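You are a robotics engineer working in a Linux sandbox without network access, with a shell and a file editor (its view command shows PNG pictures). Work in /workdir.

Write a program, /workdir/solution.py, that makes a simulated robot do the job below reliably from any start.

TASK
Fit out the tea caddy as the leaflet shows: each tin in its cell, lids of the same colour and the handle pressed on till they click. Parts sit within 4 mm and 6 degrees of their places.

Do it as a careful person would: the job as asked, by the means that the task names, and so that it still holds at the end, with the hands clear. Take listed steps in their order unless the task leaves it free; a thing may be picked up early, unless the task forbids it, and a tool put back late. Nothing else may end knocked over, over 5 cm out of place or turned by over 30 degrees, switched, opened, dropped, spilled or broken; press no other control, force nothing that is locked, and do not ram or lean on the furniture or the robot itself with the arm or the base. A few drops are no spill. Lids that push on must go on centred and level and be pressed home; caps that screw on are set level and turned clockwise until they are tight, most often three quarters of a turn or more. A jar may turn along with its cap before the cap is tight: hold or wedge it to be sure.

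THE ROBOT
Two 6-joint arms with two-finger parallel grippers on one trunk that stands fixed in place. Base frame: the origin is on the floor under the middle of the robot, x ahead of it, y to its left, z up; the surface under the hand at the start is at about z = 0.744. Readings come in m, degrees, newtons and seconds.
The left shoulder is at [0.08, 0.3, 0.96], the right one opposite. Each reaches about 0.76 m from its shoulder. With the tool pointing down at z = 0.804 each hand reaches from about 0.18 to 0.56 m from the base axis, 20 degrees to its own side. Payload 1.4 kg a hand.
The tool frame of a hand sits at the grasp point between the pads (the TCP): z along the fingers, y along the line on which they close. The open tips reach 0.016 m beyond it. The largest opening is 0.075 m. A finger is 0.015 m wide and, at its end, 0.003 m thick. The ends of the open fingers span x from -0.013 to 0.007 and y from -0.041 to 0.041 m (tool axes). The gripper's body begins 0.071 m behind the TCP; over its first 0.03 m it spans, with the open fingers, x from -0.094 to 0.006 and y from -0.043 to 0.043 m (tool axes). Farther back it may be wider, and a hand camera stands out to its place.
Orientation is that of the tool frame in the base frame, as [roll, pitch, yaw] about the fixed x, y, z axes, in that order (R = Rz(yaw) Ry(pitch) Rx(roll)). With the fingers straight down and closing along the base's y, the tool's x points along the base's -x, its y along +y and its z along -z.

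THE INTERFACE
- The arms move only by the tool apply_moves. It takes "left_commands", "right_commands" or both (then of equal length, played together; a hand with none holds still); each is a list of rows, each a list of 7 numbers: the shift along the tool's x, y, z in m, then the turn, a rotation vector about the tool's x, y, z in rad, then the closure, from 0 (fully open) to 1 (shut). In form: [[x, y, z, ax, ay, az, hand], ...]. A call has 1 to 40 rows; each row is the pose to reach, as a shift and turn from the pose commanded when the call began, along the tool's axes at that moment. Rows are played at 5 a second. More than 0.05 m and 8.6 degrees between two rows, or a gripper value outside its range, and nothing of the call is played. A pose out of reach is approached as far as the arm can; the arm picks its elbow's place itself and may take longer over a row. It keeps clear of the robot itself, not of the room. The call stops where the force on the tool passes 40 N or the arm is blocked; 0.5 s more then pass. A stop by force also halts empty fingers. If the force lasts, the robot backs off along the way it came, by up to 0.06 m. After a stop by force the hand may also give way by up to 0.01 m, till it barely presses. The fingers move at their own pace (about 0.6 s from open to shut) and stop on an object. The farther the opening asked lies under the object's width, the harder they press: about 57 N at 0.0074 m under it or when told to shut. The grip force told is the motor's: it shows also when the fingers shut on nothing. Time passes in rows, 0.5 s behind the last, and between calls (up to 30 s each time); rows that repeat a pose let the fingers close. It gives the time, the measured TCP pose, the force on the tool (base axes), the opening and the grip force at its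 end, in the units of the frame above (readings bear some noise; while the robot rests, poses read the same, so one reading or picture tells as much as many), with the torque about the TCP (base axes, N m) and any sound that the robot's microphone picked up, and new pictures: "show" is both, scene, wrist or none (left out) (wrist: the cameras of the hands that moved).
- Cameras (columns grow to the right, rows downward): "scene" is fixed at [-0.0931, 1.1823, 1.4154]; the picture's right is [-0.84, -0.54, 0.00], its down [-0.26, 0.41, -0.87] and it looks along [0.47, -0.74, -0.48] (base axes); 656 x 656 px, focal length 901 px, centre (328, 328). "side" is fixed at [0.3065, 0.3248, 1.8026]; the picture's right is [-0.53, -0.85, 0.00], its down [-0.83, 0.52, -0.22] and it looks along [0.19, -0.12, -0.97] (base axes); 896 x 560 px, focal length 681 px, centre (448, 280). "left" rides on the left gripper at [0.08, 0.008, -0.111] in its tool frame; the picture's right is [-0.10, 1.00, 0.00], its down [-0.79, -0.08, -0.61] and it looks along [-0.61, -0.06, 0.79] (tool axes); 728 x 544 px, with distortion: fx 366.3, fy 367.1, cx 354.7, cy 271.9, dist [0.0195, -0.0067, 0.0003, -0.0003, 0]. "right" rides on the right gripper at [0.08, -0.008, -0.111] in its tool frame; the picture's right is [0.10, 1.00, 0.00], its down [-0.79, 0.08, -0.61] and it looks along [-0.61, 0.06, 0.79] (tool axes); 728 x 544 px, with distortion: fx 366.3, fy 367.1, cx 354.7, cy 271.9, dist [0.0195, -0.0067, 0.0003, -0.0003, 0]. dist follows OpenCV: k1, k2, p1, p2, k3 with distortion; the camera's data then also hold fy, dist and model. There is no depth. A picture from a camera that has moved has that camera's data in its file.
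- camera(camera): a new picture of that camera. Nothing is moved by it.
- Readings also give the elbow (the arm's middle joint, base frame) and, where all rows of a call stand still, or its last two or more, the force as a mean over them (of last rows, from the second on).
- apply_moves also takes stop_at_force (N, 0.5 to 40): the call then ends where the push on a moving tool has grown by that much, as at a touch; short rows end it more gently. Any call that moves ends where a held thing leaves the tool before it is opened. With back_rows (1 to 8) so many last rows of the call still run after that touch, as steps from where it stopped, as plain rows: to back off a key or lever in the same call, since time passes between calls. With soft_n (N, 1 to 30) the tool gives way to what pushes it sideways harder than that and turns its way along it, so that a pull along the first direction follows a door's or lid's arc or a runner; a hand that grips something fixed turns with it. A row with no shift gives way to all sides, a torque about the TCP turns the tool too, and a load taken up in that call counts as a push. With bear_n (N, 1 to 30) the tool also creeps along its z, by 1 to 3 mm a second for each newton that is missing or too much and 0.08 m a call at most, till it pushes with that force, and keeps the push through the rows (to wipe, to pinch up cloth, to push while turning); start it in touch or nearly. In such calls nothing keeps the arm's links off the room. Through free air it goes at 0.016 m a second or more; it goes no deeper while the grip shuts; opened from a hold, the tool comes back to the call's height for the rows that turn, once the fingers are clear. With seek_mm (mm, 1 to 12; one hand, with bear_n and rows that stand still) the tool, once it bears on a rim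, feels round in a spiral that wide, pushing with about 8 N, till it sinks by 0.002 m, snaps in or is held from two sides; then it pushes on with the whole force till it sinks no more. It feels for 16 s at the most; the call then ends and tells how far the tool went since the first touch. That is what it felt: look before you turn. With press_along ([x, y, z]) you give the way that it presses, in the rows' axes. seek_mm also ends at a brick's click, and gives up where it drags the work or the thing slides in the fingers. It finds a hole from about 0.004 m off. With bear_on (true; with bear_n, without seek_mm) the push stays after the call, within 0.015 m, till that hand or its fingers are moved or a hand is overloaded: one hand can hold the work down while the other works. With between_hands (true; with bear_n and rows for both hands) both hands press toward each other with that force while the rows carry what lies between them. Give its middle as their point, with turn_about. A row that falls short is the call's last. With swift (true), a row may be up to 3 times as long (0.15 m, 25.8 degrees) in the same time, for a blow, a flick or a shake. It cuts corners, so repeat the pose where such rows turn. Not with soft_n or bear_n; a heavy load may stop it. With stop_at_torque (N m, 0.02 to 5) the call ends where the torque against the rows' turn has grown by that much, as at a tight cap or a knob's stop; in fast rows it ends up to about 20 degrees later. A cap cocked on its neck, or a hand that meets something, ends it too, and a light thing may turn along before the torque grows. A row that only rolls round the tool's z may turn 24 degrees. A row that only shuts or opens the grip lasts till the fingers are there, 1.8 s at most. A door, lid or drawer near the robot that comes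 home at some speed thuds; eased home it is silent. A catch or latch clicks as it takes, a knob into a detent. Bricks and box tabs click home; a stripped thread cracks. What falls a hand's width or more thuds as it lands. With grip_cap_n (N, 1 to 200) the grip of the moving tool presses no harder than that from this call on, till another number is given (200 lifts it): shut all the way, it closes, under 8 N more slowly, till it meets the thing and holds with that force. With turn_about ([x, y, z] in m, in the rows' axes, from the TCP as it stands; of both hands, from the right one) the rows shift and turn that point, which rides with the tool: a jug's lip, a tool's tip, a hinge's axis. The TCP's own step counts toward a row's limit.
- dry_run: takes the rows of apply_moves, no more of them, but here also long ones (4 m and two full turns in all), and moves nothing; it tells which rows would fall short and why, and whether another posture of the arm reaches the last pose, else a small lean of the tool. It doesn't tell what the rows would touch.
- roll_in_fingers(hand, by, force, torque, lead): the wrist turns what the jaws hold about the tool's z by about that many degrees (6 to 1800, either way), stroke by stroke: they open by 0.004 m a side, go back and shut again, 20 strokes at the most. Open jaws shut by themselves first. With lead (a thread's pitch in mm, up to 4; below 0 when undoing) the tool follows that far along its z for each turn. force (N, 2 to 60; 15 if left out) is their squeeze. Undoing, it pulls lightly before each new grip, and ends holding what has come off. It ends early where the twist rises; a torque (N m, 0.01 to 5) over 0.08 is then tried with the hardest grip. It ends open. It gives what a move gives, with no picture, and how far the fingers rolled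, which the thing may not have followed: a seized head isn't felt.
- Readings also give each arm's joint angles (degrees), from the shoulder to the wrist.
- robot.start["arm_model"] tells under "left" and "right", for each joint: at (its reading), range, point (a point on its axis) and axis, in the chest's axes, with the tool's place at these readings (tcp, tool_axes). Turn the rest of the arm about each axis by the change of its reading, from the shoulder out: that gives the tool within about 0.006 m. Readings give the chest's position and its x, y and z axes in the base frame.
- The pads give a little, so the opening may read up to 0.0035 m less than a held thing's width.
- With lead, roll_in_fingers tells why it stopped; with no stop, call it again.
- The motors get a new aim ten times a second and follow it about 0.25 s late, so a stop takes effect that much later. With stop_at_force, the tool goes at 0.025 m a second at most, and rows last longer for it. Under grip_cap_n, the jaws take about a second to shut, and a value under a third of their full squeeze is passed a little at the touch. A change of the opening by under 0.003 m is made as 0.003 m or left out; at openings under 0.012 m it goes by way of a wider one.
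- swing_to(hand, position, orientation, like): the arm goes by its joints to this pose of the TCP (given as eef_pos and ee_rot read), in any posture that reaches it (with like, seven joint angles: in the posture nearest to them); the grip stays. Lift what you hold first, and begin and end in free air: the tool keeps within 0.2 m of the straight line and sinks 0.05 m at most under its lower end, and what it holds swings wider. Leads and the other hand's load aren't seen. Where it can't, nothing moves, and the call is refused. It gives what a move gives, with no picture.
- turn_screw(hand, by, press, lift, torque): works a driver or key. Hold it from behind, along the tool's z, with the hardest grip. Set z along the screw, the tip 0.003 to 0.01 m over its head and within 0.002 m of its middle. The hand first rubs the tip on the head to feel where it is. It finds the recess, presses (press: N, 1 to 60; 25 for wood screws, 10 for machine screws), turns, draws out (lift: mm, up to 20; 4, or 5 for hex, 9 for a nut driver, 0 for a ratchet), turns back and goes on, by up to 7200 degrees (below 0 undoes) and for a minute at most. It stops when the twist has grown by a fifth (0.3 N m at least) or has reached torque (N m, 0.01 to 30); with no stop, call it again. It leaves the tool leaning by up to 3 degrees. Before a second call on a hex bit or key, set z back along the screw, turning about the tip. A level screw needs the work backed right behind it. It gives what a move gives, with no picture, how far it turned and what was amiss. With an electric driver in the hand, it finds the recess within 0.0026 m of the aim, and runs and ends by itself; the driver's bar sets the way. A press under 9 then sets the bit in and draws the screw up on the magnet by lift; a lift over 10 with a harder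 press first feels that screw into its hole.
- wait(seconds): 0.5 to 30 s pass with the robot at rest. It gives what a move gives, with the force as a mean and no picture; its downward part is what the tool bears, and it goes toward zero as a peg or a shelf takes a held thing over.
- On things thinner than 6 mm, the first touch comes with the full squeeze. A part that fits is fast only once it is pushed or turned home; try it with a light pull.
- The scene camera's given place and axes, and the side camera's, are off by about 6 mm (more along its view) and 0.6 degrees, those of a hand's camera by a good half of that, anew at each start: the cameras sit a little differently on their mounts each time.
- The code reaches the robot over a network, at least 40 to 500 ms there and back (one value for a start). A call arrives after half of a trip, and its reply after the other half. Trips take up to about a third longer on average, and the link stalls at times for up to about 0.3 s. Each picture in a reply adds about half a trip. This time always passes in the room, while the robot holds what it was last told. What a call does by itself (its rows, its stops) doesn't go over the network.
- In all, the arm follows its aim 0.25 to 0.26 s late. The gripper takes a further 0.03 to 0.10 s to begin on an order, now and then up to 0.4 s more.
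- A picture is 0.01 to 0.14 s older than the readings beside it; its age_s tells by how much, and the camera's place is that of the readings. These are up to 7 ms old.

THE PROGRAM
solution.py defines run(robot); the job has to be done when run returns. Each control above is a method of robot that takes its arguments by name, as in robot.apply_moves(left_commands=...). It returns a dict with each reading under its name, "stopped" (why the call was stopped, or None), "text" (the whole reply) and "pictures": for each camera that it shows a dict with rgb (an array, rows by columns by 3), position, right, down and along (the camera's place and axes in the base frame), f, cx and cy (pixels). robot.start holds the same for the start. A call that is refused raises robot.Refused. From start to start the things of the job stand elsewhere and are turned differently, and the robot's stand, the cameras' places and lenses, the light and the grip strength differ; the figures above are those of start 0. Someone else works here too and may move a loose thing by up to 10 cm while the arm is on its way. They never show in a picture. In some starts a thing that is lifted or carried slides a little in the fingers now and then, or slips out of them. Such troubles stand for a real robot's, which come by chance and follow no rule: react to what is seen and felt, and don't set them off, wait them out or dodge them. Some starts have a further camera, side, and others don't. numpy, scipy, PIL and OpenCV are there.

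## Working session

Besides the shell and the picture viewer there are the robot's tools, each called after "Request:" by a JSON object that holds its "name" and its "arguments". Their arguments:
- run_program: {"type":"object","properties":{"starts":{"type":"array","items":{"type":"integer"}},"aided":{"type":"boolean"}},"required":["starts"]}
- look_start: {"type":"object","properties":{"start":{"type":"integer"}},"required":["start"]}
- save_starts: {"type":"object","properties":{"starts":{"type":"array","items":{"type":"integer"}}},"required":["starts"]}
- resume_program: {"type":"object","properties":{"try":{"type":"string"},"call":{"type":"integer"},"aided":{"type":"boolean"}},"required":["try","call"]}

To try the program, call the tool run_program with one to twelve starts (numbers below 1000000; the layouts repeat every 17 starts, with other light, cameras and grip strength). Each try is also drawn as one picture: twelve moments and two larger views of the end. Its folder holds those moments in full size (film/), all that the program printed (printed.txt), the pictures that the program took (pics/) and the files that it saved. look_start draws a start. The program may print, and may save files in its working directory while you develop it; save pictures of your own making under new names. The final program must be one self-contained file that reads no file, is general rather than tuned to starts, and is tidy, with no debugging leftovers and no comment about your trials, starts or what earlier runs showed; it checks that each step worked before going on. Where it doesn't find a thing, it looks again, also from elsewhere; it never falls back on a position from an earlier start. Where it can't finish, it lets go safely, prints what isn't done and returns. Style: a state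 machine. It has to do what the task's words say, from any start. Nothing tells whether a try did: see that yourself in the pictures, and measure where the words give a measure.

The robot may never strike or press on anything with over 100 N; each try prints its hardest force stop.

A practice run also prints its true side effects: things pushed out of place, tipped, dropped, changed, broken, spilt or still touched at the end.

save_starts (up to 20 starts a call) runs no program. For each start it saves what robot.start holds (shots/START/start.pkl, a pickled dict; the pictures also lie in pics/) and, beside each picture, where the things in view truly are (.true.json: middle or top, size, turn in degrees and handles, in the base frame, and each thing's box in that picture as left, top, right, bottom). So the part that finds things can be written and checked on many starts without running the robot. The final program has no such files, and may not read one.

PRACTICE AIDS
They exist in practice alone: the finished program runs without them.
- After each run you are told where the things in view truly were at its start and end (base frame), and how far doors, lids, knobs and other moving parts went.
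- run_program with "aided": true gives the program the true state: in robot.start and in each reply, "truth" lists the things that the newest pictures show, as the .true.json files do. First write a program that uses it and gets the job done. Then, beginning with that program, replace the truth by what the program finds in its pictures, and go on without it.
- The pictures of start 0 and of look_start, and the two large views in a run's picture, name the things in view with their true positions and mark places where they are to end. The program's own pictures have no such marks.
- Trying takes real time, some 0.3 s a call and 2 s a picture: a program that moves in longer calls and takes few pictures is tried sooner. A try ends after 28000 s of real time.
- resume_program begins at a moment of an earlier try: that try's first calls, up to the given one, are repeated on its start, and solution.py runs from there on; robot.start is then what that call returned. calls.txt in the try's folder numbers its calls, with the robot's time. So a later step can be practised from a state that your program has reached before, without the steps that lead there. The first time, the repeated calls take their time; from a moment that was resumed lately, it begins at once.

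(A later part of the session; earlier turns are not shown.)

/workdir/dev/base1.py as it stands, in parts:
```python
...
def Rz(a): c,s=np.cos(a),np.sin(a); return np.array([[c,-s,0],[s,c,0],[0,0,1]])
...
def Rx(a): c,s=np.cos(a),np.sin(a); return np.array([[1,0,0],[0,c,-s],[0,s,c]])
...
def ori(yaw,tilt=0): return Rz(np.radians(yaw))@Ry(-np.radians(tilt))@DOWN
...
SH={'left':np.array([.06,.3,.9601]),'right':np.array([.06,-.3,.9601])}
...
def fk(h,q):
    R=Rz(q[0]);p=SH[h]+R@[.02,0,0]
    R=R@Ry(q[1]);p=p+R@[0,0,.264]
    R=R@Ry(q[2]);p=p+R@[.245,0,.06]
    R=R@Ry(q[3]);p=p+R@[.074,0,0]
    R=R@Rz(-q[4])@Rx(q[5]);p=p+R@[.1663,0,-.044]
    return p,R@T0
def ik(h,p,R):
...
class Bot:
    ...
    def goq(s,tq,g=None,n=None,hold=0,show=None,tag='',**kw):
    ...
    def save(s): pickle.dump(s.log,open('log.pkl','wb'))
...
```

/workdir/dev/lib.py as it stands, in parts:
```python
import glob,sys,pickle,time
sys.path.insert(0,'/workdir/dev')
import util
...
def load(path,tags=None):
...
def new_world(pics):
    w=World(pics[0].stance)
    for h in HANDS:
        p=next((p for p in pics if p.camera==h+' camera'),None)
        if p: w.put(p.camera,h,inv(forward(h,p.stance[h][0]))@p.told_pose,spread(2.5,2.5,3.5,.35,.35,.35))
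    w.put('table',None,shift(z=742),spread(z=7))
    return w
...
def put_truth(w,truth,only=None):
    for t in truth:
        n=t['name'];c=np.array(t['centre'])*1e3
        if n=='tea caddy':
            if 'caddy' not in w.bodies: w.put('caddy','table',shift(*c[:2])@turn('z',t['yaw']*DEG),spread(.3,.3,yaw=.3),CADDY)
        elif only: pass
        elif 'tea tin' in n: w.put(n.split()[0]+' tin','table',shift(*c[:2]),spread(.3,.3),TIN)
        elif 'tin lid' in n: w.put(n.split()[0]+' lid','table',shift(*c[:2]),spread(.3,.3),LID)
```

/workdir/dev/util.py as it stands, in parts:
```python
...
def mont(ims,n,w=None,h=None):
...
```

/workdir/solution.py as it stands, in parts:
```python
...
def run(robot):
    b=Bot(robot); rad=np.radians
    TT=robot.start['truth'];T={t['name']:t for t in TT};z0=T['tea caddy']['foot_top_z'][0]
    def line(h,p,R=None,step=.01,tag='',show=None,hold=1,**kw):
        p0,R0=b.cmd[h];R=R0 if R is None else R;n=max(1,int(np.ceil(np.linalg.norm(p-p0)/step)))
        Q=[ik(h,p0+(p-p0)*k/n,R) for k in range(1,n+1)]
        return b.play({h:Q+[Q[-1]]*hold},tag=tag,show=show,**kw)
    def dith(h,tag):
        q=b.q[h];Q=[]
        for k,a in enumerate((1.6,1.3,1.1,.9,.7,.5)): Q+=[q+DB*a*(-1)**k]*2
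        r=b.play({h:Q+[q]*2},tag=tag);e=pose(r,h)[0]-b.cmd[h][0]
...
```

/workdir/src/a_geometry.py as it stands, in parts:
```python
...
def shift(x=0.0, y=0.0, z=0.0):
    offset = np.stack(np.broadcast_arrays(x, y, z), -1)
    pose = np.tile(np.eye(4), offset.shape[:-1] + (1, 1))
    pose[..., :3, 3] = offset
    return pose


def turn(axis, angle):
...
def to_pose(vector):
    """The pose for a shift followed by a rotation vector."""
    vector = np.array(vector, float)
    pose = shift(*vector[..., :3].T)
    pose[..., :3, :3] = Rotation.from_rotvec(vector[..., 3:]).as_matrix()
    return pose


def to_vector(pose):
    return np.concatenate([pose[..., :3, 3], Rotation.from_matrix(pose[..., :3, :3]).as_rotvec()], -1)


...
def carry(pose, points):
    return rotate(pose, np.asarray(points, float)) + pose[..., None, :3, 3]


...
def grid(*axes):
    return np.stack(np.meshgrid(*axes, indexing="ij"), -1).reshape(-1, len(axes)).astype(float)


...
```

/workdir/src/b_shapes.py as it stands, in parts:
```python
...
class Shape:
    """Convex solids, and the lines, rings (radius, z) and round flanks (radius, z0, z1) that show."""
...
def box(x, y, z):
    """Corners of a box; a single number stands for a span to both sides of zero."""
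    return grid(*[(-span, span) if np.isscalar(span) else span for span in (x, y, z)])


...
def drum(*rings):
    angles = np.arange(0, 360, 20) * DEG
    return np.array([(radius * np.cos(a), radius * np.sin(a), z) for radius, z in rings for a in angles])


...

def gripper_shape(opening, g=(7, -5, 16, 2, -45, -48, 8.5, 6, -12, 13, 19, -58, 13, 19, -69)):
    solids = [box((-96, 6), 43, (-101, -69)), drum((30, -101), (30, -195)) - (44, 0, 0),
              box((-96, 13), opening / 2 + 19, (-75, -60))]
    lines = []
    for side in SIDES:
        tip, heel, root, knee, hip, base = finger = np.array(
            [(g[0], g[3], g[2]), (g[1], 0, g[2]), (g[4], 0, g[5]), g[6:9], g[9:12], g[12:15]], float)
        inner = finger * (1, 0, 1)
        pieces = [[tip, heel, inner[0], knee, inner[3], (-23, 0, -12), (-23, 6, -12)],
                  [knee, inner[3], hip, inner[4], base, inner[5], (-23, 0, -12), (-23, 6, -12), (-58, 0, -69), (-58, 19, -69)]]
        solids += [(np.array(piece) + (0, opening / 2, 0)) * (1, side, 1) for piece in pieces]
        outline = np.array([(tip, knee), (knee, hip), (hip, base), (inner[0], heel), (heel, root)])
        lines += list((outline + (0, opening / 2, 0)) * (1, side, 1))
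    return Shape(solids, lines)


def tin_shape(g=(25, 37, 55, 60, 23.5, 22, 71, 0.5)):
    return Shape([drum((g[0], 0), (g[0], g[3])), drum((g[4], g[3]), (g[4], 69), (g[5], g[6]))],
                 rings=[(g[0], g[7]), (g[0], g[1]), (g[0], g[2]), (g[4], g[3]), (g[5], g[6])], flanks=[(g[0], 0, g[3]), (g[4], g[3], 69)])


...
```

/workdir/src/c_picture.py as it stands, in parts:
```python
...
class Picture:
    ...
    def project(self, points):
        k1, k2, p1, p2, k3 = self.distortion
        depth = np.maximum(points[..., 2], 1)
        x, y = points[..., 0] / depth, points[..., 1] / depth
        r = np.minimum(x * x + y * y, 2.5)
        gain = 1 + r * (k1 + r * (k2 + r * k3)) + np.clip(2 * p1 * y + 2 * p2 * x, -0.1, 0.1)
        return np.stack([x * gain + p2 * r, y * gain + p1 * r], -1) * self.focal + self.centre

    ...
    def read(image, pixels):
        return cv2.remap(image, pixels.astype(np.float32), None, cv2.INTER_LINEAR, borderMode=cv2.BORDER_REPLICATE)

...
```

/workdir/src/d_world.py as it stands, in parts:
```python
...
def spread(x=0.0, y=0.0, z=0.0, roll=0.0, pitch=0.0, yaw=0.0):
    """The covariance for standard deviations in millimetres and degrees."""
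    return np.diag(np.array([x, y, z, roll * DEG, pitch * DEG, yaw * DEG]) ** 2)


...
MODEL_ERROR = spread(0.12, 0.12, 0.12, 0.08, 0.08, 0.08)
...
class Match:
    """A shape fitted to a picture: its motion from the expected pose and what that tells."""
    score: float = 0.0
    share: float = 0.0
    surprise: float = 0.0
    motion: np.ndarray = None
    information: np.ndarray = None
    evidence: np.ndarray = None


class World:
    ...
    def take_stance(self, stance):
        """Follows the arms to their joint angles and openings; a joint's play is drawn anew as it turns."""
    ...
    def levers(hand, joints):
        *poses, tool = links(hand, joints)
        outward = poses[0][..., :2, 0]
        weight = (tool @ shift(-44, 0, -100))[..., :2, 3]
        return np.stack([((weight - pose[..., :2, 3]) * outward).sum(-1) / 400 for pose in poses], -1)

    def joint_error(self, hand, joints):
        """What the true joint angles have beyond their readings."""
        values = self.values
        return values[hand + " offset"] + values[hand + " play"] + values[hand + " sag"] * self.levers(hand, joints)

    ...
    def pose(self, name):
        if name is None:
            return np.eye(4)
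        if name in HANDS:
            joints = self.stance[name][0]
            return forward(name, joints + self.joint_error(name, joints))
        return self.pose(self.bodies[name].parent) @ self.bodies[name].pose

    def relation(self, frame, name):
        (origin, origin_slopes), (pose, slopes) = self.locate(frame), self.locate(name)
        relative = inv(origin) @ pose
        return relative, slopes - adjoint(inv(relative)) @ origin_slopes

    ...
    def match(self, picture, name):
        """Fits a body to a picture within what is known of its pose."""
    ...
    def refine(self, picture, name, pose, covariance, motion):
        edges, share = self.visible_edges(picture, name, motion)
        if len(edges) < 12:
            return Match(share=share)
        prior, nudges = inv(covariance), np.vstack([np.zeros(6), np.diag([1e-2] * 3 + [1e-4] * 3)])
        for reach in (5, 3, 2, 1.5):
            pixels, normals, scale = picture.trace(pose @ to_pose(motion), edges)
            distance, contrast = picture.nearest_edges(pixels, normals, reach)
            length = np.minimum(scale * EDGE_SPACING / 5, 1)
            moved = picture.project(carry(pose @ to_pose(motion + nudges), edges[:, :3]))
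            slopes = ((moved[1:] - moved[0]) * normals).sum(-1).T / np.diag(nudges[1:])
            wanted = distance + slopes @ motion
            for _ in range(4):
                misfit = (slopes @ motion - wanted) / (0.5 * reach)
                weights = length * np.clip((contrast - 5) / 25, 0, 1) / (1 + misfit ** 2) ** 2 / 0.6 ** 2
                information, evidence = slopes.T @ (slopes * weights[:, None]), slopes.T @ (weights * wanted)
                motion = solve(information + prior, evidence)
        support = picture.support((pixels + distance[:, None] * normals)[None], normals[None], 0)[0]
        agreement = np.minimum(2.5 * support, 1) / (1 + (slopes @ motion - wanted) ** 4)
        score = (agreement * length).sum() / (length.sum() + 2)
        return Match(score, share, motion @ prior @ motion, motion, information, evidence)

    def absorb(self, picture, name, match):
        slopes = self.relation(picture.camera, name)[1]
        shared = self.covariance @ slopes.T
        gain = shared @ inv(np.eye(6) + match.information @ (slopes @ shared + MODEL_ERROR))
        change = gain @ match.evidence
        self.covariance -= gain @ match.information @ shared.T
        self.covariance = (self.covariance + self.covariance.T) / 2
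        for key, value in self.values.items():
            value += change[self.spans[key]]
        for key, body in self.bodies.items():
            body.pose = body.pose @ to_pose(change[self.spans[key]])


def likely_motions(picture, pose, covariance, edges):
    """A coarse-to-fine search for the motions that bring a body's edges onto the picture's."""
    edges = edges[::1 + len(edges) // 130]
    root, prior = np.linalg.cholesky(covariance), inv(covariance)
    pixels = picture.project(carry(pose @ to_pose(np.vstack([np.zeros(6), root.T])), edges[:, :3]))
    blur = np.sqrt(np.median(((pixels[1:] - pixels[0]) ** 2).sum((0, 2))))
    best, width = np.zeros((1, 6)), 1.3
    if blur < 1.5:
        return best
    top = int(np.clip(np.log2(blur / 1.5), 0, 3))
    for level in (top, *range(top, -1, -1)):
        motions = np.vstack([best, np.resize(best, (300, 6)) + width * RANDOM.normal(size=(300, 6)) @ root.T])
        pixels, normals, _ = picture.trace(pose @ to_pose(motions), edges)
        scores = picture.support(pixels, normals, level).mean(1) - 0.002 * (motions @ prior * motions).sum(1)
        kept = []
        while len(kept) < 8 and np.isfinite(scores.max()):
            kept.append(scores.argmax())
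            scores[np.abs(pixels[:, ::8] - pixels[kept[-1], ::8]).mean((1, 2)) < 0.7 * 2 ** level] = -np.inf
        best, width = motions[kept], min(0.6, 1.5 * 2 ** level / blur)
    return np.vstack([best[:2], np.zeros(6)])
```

```bash
cd /workdir && python3 - <<'E'
s=open('src/b_shapes.py').read()
a=s.index('def gripper_shape');b=s.index('def tin_shape')
s=s[:a]+'''def gripper_shape(opening):
    """A finger's corners are given as x, the distance behind the pad's face, and z."""
    tip, knee, hip = (7.05, 2.85, 15.9), (7.15, 7.6, -11.15), (7.5, 25.1, -53.9)
    heel, ankle, root = (-3.85, 0, 15.9), (-16.65, 0, 2.1), (-50.05, 2.25, -35)
    waist = [knee, (7, 0, -11), (-28, 1, -11), (-28, 7, -11)]
    pieces = [[tip, (7, 0, 15.9), heel, (-3.85, 2.8, 15.9), ankle, *waist],
              [*waist, root, hip, (7, 2, -54), (-68, 3, -54), (-68, 25, -54)]]
    outline = np.array([(tip, knee), (knee, hip), ((7.05, 0, 15.9), heel), (heel, ankle), (ankle, root)])
    solids = [box((-96, 6), 43, (-84, -66)), drum((29, -84), (29, -195)) - (44, 0, 0)]
    lines = []
    for side in SIDES:
        solids += [(np.array(piece) + (0, opening / 2, 0)) * (1, side, 1)
                   for piece in (*pieces, box((-96, 7.4), (2, 25), (-68, -54)))]
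        lines += list((outline + (0, opening / 2, 0)) * (1, side, 1))
    return Shape(solids + [box((-96, 7.4), opening / 2 + 3, (-70, -62))], lines)


'''+s[b:]
open('src/b_shapes.py','w').write(s)
E
cat > /tmp/t.py <<'E'
import sys; sys.path.insert(0,'/workdir/dev')
from lib import *
import copy
def calib(st,verbose=True):
    pics,truth=load(f'runs/005_start{st}',('survey','close'))
    w=new_world(pics);put_truth(w,truth)
    for p in pics[:8]:
        w.take_stance(p.stance);n=p.camera.split()[0]+' gripper';m=w.match(p,n)
        if m.score>.55: w.absorb(p,n,m)
    for p in [pics[i] for i in (5,4,3,2,7,6,1,0)]+pics[8:]:
        w.take_stance(p.stance);t=time.time();o=[]
        for n in [p.camera.split()[0]+' gripper','caddy']+[n for n in w.bodies if n[-3:] in('tin','lid')][::-1]:
            m=w.match(p,n)
            if m.share>.3: o.append(f'{n[:1]}{n.split()[-1][0]} {m.score:.2f}/{m.surprise:.0f}')
            if m.score>.55 and m.share>.45 and m.surprise<25: w.absorb(p,n,m)
        if verbose: print(p.k,p.camera[0],*o,sep=' | ')
        p.w=copy.deepcopy(w)
    if verbose: print({k:v/DEG for k,v in w.values.items()},w.pose('table')[2,3])
    return pics,truth,w
if __name__=='__main__':
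    pics,truth,w=calib(9)
    t=[t for t in truth if t['name']=='long divider'][0];R=shift(*np.array(t['centre'][:2])*1e3)@turn('z',t['yaw']*DEG)
    for t in truth:
        if 'ivid' in t['name'] or 'andle' in t['name']: print(t['name'],carry(inv(R),[np.array(t['centre'])*1e3]),t['size'],t['foot_top_z'])
    ims=[]
    def rect(p,fn,x0,y0,W,H,s):
        X,Y=np.meshgrid(x0+np.arange(W)/s,y0+np.arange(H)/s);P=np.stack(np.broadcast_arrays(*fn(X,Y)),-1)
        im=p.read(p.rgb,p.project(carry(inv(p.w.pose(p.camera))@p.w.pose('table')@R,P)))
        ims.append(util.grid((255*(im/255)**.6).astype(np.uint8)[:,:,::-1].copy(),x0,y0,s))
    P={(p.k,p.camera[0]):p for p in pics}
    for k in (2,3): rect(P[k,'r'],lambda X,Y:(X,Y,15),-150,-140,930,740,3.1)
    for k in (3,36): rect(P[k,'r'],lambda X,Y:(X,40,Y),-150,-20,930,500,3.1)
    cv2.imwrite('v/a.png',mont(ims,2)[:1240])
E
python3 /tmp/t.py
```

```text
2 | l | lg 0.81/0 | cc 0.91/1 | pl 0.71/0 | rl 0.73/2 | ot 0.79/2 | bt 0.65/10 | yt 0.48/1 | gt 0.48/2
2 | r | rg 0.91/0 | cc 0.80/16 | pl 0.79/2 | ol 0.64/14 | bl 0.81/1 | yl 0.69/1 | rl 0.44/1 | gl 0.74/0 | ot 0.69/1 | bt 0.63/1 | yt 0.50/0 | rt 0.59/0 | gt 0.60/0
1 | l | lg 0.78/0 | cc 0.89/1 | pl 0.76/1 | rl 0.74/1 | pt 0.65/3 | ot 0.61/3 | bt 0.62/2 | yt 0.66/6 | gt 0.45/1
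1 | r | rg 0.88/0 | cc 0.86/11 | pl 0.77/14 | ol 0.63/9 | bl 0.69/1 | yl 0.69/1 | rl 0.28/4 | ot 0.56/11 | bt 0.39/5 | yt 0.35/23 | gt 0.23/0
3 | l | lg 0.83/0 | cc 0.84/7 | pl 0.72/1 | ol 0.75/2 | bl 0.79/7 | yl 0.73/1 | rl 0.74/1 | gl 0.69/0 | pt 0.61/2 | ot 0.67/7 | bt 0.60/1 | rt 0.60/2 | gt 0.59/1
3 | r | rg 0.90/0 | ol 0.55/14 | bl 0.54/13 | gl 0.27/1
0 | l | lg 0.82/0 | cc 0.88/3 | pl 0.77/2 | ol 0.71/3 | yl 0.72/1 | rl 0.66/0 | gl 0.79/0 | ot 0.74/3 | bt 0.69/2 | yt 0.61/4
0 | r | rg 0.87/0 | cc 0.85/12 | pl 0.74/1 | ol 0.67/8 | bl 0.74/1 | yl 0.71/0 | gl 0.75/0 | pt 0.57/1
11 | l | lg 0.90/2 | pt 0.71/3
14 | l | lg 0.89/0 | pt 0.56/5 | bt 0.50/10 | yt 0.59/6 | rt 0.58/0 | gt 0.57/2
17 | l | lg 0.93/0 | cc 0.85/3 | rl 0.67/2 | ot 0.49/12 | bt 0.63/3 | yt 0.61/11 | rt 0.62/2
21 | r | rg 0.88/3 | cc 0.75/6 | ol 0.83/12 | bl 0.74/28 | yl 0.85/9 | gl 0.73/1 | pt 0.36/1 | rt 0.58/2 | gt 0.49/0
24 | r | rg 0.92/1 | cc 0.82/124 | pl 0.25/25 | gl 0.27/19 | pt 0.69/45 | bt 0.43/9
27 | r | rg 0.94/1
30 | r | rg 0.92/0 | cc 0.87/44 | pt 0.57/20 | rt 0.50/0 | gt 0.55/2
33 | r | rg 0.95/0
36 | r | rg 0.86/0 | pt 0.56/4
{'left offset': array([-0.09, -0.36,  0.61, -0.42, -0.14,  1.57]), 'left sag': array([ 0.  ,  0.36, -0.09,  0.1 ,  0.  ,  0.  ]), 'left play': array([ 0.  , -0.  , -0.  ,  0.  , -0.01, -0.07]), 'right offset': array([ 0.34, -4.82,  3.82, -5.08,  0.41,  1.33]), 'right sag': array([0.  , 0.92, 0.92, 0.6 , 0.  , 0.  ]), 'right play': array([ 0.1 ,  0.07,  0.05,  0.09,  0.1 , -0.19])} 742.8116570922751
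long divider [[ -0.   0. 770.]] [0.178, 0.005, 0.038] [0.751, 0.789]
short divider [[  0.59 -80.15 770.  ]] [0.119, 0.005, 0.038] [0.751, 0.789]
short divider [[  0.8  -40.04 770.  ]] [0.119, 0.005, 0.038] [0.751, 0.789]
```

View /workdir/v/a.png

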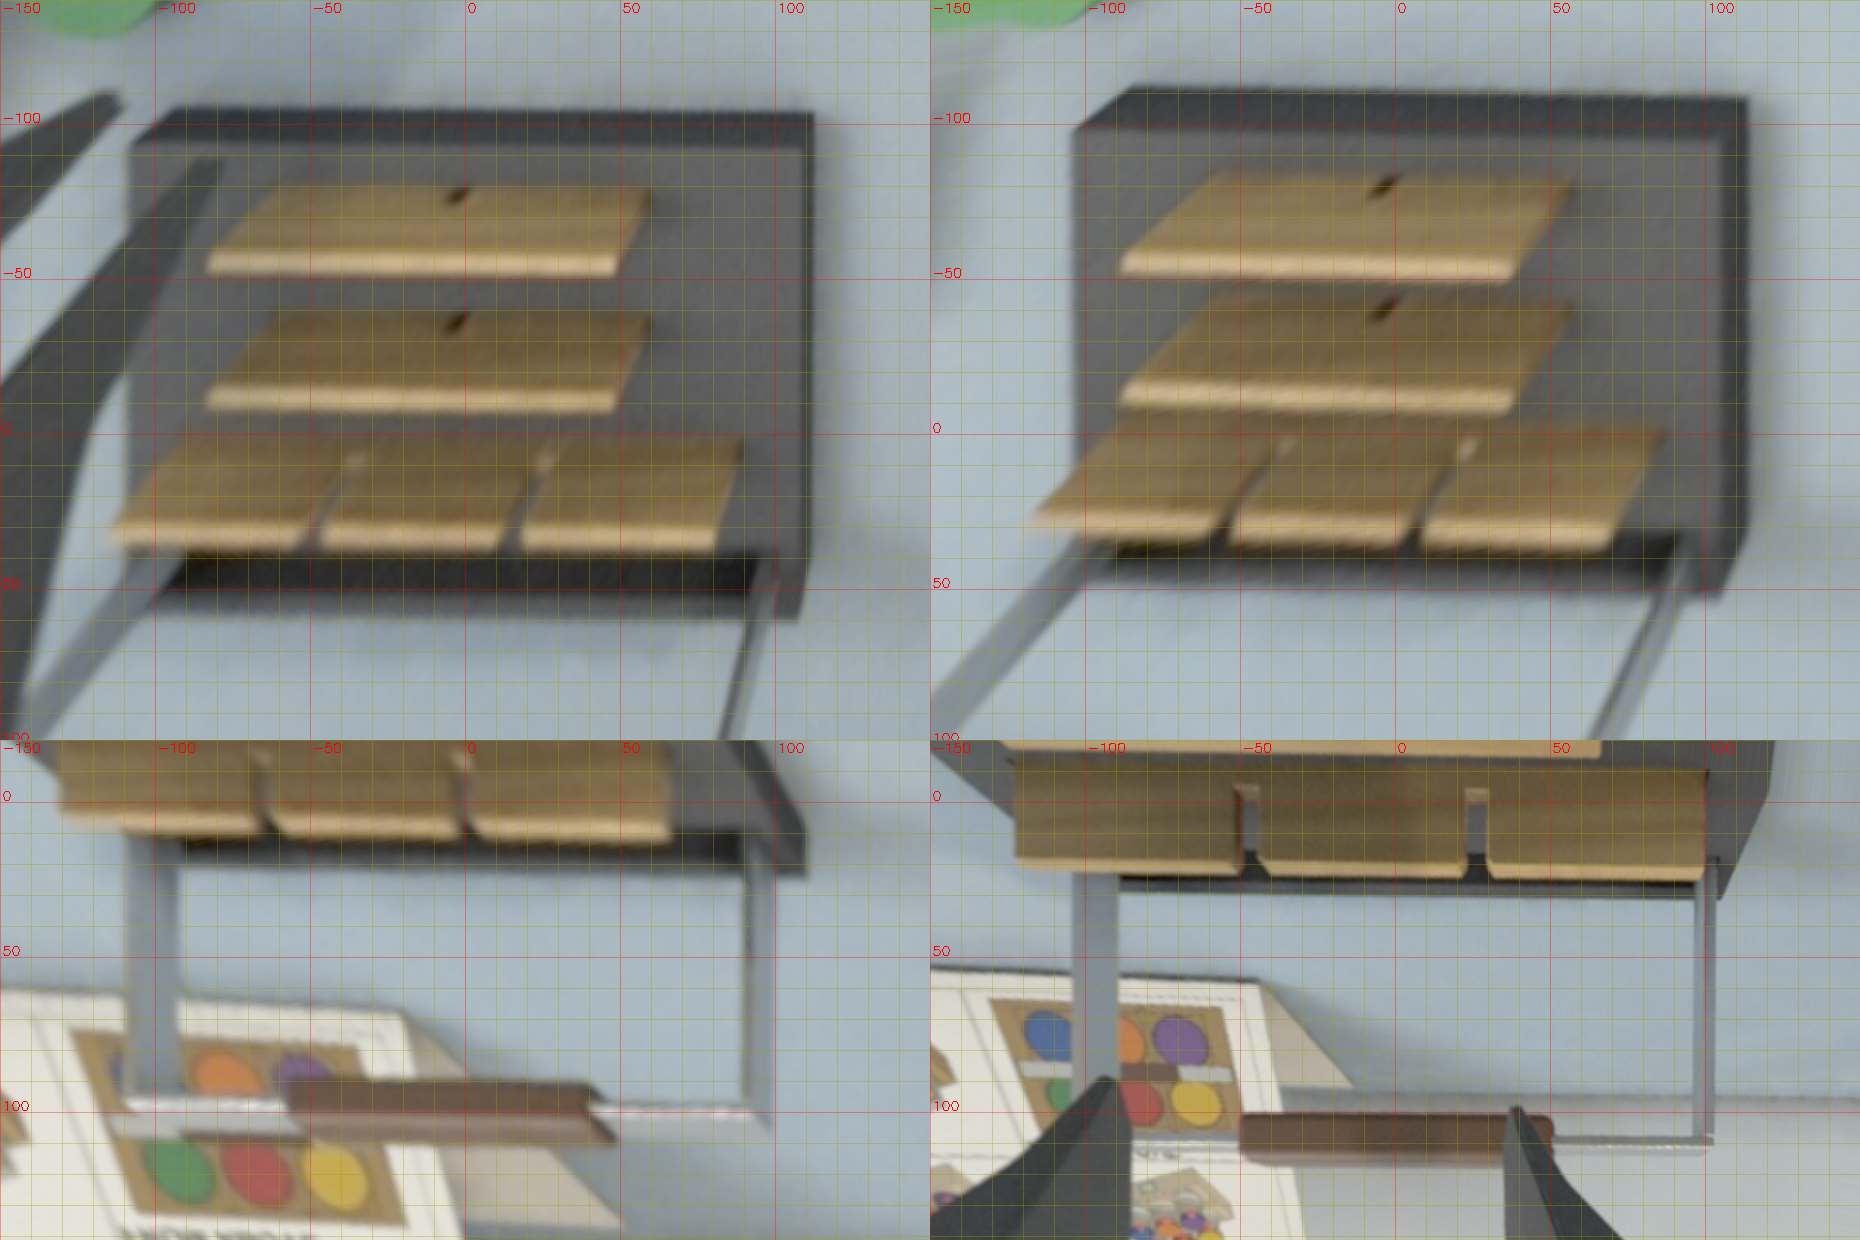

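```bash
cd /workdir && python3 - <<'E'
s=open('src/d_world.py').read()
s=s.replace("pose @ to_pose(motion + nudges)","pose @ to_pose(motion) @ to_pose(nudges)")
s=s.replace('''            wanted = distance + slopes @ motion
            for _ in range(4):
                misfit = (slopes @ motion - wanted) / (0.5 * reach)
                weights = length * np.clip((contrast - 5) / 25, 0, 1) / (1 + misfit ** 2) ** 2 / 0.6 ** 2
                information, evidence = slopes.T @ (slopes * weights[:, None]), slopes.T @ (weights * wanted)
                motion = solve(information + prior, evidence)
''','''            misfit = distance
            for _ in range(4):
                weights = length * np.clip((contrast - 5) / 25, 0, 1) / (1 + (2 * misfit / reach) ** 2) ** 2 / 0.6 ** 2
                information = slopes.T @ (slopes * weights[:, None])
                step = solve(information + prior, slopes.T @ (weights * distance) - prior @ motion)
                misfit = distance - slopes @ step
            motion = to_vector(to_pose(motion) @ to_pose(step))
''')
s=s.replace("(1 + (slopes @ motion - wanted) ** 4)","(1 + misfit ** 4)")
s=s.replace("motion @ prior @ motion, motion, information, evidence)","motion @ prior @ motion, pose @ to_pose(motion), information,\n                     slopes.T @ (weights * misfit))")
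s=s.replace("    motion: np.ndarray = None\n","    pose: np.ndarray = None\n").replace("evidence: np.ndarray","pull: np.ndarray").replace("its motion from the expected pose and what that tells","its pose before the camera and how firmly the picture tells that")
a=s.index("    def absorb");b=s.index("def likely_motions")
s=s[:a]+'''    def absorb(self, picture, name, match):
        total = np.zeros(len(self.covariance))
        for _ in range(3):
            pose, slopes = self.relation(picture.camera, name)
            motion = to_vector(inv(pose) @ match.pose)
            shared = self.covariance @ slopes.T
            gain = shared @ inv(np.eye(6) + match.information @ (slopes @ shared + MODEL_ERROR))
            change = gain @ (match.information @ (motion + slopes @ total) + match.pull) - total
            total += change
            for key, value in self.values.items():
                value += change[self.spans[key]]
            for key, body in self.bodies.items():
                body.pose = body.pose @ to_pose(change[self.spans[key]])
            if norm(motion[:3]) < 2:
                break
        self.covariance -= gain @ match.information @ shared.T
        self.covariance = (self.covariance + self.covariance.T) / 2


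'''+s[b:]
open('src/d_world.py','w').write(s)
E
python3 /tmp/t.py | grep -v '| l |'
```

```text
2 | r | rg 0.90/0 | cc 0.80/15 | pl 0.79/1 | ol 0.65/13 | bl 0.81/1 | yl 0.69/1 | rl 0.53/1 | gl 0.74/0 | ot 0.69/1 | bt 0.61/1 | yt 0.49/0 | rt 0.59/0 | gt 0.59/0
1 | r | rg 0.89/0 | cc 0.86/11 | pl 0.77/14 | ol 0.63/10 | bl 0.70/1 | yl 0.69/1 | rl 0.28/5 | ot 0.55/10 | bt 0.40/17 | yt 0.44/43 | gt 0.23/0
3 | r | rg 0.90/0 | ol 0.55/15 | bl 0.54/14 | gl 0.27/1
0 | r | rg 0.87/0 | cc 0.86/12 | pl 0.74/2 | ol 0.67/7 | bl 0.74/1 | yl 0.71/0 | gl 0.75/0 | pt 0.57/1
21 | r | rg 0.88/3 | cc 0.75/7 | ol 0.83/12 | bl 0.75/27 | yl 0.85/7 | gl 0.74/1 | pt 0.36/1 | rt 0.59/2 | gt 0.52/1
24 | r | rg 0.92/1 | cc 0.82/128 | pl 0.24/23 | gl 0.26/18 | pt 0.43/8 | bt 0.43/9
27 | r | rg 0.94/1
30 | r | rg 0.92/0 | cc 0.87/47 | pt 0.57/21 | rt 0.51/0 | gt 0.56/2
33 | r | rg 0.95/0
36 | r | rg 0.86/0 | pt 0.56/4
{'left offset': array([-0.1 , -0.36,  0.59, -0.39, -0.15,  1.56]), 'left sag': array([ 0.  ,  0.36, -0.09,  0.09,  0.  ,  0.  ]), 'left play': array([ 0.  , -0.  , -0.  ,  0.  , -0.  , -0.08]), 'right offset': array([ 0.38, -4.96,  3.8 , -4.98,  0.46,  1.36]), 'right sag': array([0.  , 0.98, 0.91, 0.59, 0.  , 0.  ]), 'right play': array([ 0.09,  0.07,  0.06,  0.1 ,  0.12, -0.2 ])} 742.9695833289846
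long divider [[ -0.   0. 770.]] [0.178, 0.005, 0.038] [0.751, 0.789]
short divider [[  0.59 -80.15 770.  ]] [0.119, 0.005, 0.038] [0.751, 0.789]
short divider [[  0.8  -40.04 770.  ]] [0.119, 0.005, 0.038] [0.751, 0.789]
```

```bash
cd /workdir && cat > /tmp/t2.py <<'E'
import sys; sys.path.insert(0,'/workdir/dev')
import lib
from lib import *
lib.JOINT_PLAY[:]=np.eye(6)*(1.5*DEG)**2
for st in (9,0):
    pics,truth=load(f'runs/005_start{st}',('survey','close'))
    w=new_world(pics);put_truth(w,truth);z=[t for t in truth if t['name']=='tea caddy'][0]['foot_top_z'][0]*1e3
    w.put('table',None,shift(z=z),spread())
    for p in pics:
        w.take_stance(p.stance);n=p.camera.split()[0]+' gripper';m=w.match(p,n)
        if m.score>.55: w.absorb(p,n,m)
    for h in HANDS:
      for p in [pics[i] for i in (5,4,3,2,7,6,1,0)]+pics[8:]:
        if p.camera[0]!=h[0]: continue
        w.take_stance(p.stance);c=0
        for n in ['caddy']+[n for n in w.bodies if n[-3:] in('tin','lid')][::-1]:
            m=w.match(p,n)
            if m.score>(.75 if n=='caddy' else .58) and m.share>.3 and m.surprise<25: w.absorb(p,n,m);c+=1
        A=np.zeros((6,len(w.covariance)));A[:,w.spans[h+' offset']]=A[:,w.spans[h+' play']]=np.eye(6);A[:,w.spans[h+' sag']]=np.diag(w.levers(h,p.stance[h][0]))
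        if c>2: print(st,h[0],p.k,c,np.round(p.stance[h][0]/DEG),w.joint_error(h,p.stance[h][0])/DEG,np.sqrt(np.diag(A@w.covariance@A.T))/DEG)
E
python3 /tmp/t2.py
```

```text
9 l 2 5 [-14.   6.   4.  73. -15. -29.] [-0.1  -0.19 -0.26  0.53 -0.14  1.4 ] [0.13 0.14 0.2  0.17 0.12 0.19]
9 l 1 7 [35.  3.  6. 79.  9. 18.] [ 0.12 -0.12  0.19  0.24  0.25  1.86] [0.08 0.15 0.17 0.13 0.08 0.13]
9 l 3 12 [-45.   3.   4.  77. -11. -20.] [-0.25  0.2  -0.28  0.22 -0.65  1.26] [0.07 0.14 0.18 0.13 0.07 0.13]
9 l 0 9 [-1.  4.  8. 84. -1. -1.] [-0.57 -0.72  0.52 -0.33 -0.21  1.1 ] [0.11 0.18 0.21 0.16 0.07 0.17]
9 l 17 5 [ 8. 16. 22. 41. -0.  0.] [-0.14 -0.45 -0.1   0.67 -0.28  1.35] [0.05 0.1  0.14 0.14 0.08 0.11]
9 r 2 10 [  6.   6.   3.  73. -15. -29.] [ 0.61 -4.49  3.5  -3.96  0.79  1.77] [0.08 0.16 0.2  0.17 0.09 0.12]
9 r 1 6 [46.  2.  7. 79.  9. 18.] [ 3.43 -2.81  1.88 -3.06  1.19  4.81] [0.21 0.21 0.34 0.25 0.16 0.25]
9 r 3 3 [-35.   3.   5.  77. -11. -19.] [-2.67 -3.94  1.13 -1.94  0.07 -1.54] [0.19 0.53 0.57 0.37 0.18 0.21]
9 r 0 6 [-0.  4. 10. 83.  0. -1.] [-0.28 -4.43  3.26 -4.12  0.39  1.03] [0.12 0.18 0.23 0.22 0.09 0.17]
9 r 21 5 [ 15.   9.  57. -21.  -0.   0.] [ 0.73 -5.24  4.55 -4.13  1.15  1.71] [0.08 0.08 0.11 0.17 0.12 0.09]
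9 r 24 3 [ 33.  53. -24.  45.  -0.  -0.] [ 1.05 -4.42  7.41 -7.37  1.07  2.12] [0.04 0.09 0.19 0.18 0.09 0.1 ]
0 l 2 8 [-14.   6.   3.  73. -15. -29.] [ 0.48  1.45 -1.73  2.09  0.98  3.28] [0.1  0.13 0.17 0.13 0.09 0.14]
0 l 1 9 [35.  3.  6. 78.  9. 18.] [-0.47  1.39 -1.29  1.8   1.55  2.43] [0.08 0.14 0.16 0.12 0.07 0.13]
0 l 3 9 [-45.   3.   4.  77. -11. -19.] [ 0.76  1.42 -0.97  1.58  0.23  3.33] [0.09 0.13 0.17 0.13 0.07 0.13]
0 l 0 9 [ 0.  4.  7. 83. -0.  1.] [-0.02  1.4  -1.54  1.42  0.92  2.82] [0.07 0.15 0.18 0.13 0.05 0.12]
0 r 2 7 [  6.   6.   3.  74. -15. -29.] [ 0.54 -2.6   1.88 -2.1  -0.34 -3.12] [0.09 0.23 0.29 0.22 0.1  0.13]
0 r 1 9 [45.  3.  6. 79.  9. 18.] [ 1.85 -1.08  0.69 -1.45 -0.1  -1.71] [0.13 0.18 0.28 0.22 0.1  0.17]
0 r 3 3 [-35.   3.   4.  77. -11. -19.] [-1.13 -1.97  0.33 -0.75 -1.03 -4.94] [0.19 0.4  0.54 0.37 0.19 0.21]
0 r 0 5 [ 0.  4.  7. 83.  1.  1.] [ 0.35 -2.31  1.36 -1.91 -0.6  -3.33] [0.13 0.21 0.25 0.23 0.1  0.18]
0 r 21 3 [ 16.  22.  38. -16.   0.   0.] [ 0.22 -2.6   2.79 -2.6  -0.07 -3.63] [0.07 0.08 0.15 0.23 0.12 0.09]
0 r 24 5 [35. 41. -1. 34.  0. -0.] [ 0.46 -1.75  2.46 -2.88 -0.06 -3.32] [0.05 0.09 0.17 0.18 0.09 0.1 ]
```

```bash
cd /workdir && cp dev/base1.py solution.py && cat >> solution.py <<'E'
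def polar(h,az,r,z,yaw,tilt,roll=0):
    p=SH[h]+Rz(np.radians(az))@[r,0,0];p[2]=z
    return ik(h,p,ori(az+yaw,tilt)@Rx(np.radians(roll)))
def run(robot):
    b=Bot(robot); rad=np.radians; b.log.append(('start',dict(b.q),robot.start))
    try:
        for (a,c,r,z,yaw,tilt,roll,g) in ((0,0,.22,1.0,0,-5,0,.5),(32,42,.26,1.01,-15,8,8,.9),(-10,10,.30,1.0,25,15,-10,.9),(-42,-32,.26,1.01,15,8,-8,.9)):
            b.goq({'left':polar('left',a,r,z,yaw,tilt,roll),'right':polar('right',c,r,z,yaw,tilt,roll)},g={'left':g,'right':g},show='wrist',hold=3,tag='survey')
        T={t['name']:t for _,_,r in b.log for t in r['truth']};z0=T['tea caddy']['foot_top_z'][0]
        C=np.array(T['tea caddy']['centre']);D=np.array(T['long divider']['centre']);rng=np.random.default_rng(int(C[0]*1000))
        for k in range(20):
            tq={}
            for h,s in (('left',1),('right',-1)):
                aim=C+(D-C)*rng.uniform(*((-.5,.3) if s>0 else (.1,1.0)))-[rng.uniform(0,.08),0,0]
                while 1:
                    q=rad(rng.uniform([-60,-10,-60,-40,-60,-90],[60,70,50,85,60,90]));p,R=fk(h,q)
                    if not(z0+.17<p[2]<z0+.3 and .25<p[0]<min(C[0],D[0],.6) and .1<s*p[1]<(.5 if s>0 else .33)): continue
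                    cam=p+R@[.08,0,-.11];v=R.T@(aim-cam);v/=np.linalg.norm(v)
                    if v@[-.35,0,.937]>np.cos(rad(14)) and s*cam[1]>.06 and s*(p+R@[-.1,0,-.1])[1]>.06 and cam[2]>z0+.18: break
                tq[h]=q
            b.goq(tq,g={h:float(rng.choice([0,.4,.9,1])) for h in tq},show='wrist',hold=4,tag='rand')
    finally:
        b.save()
E
```

```text
(no output)
```

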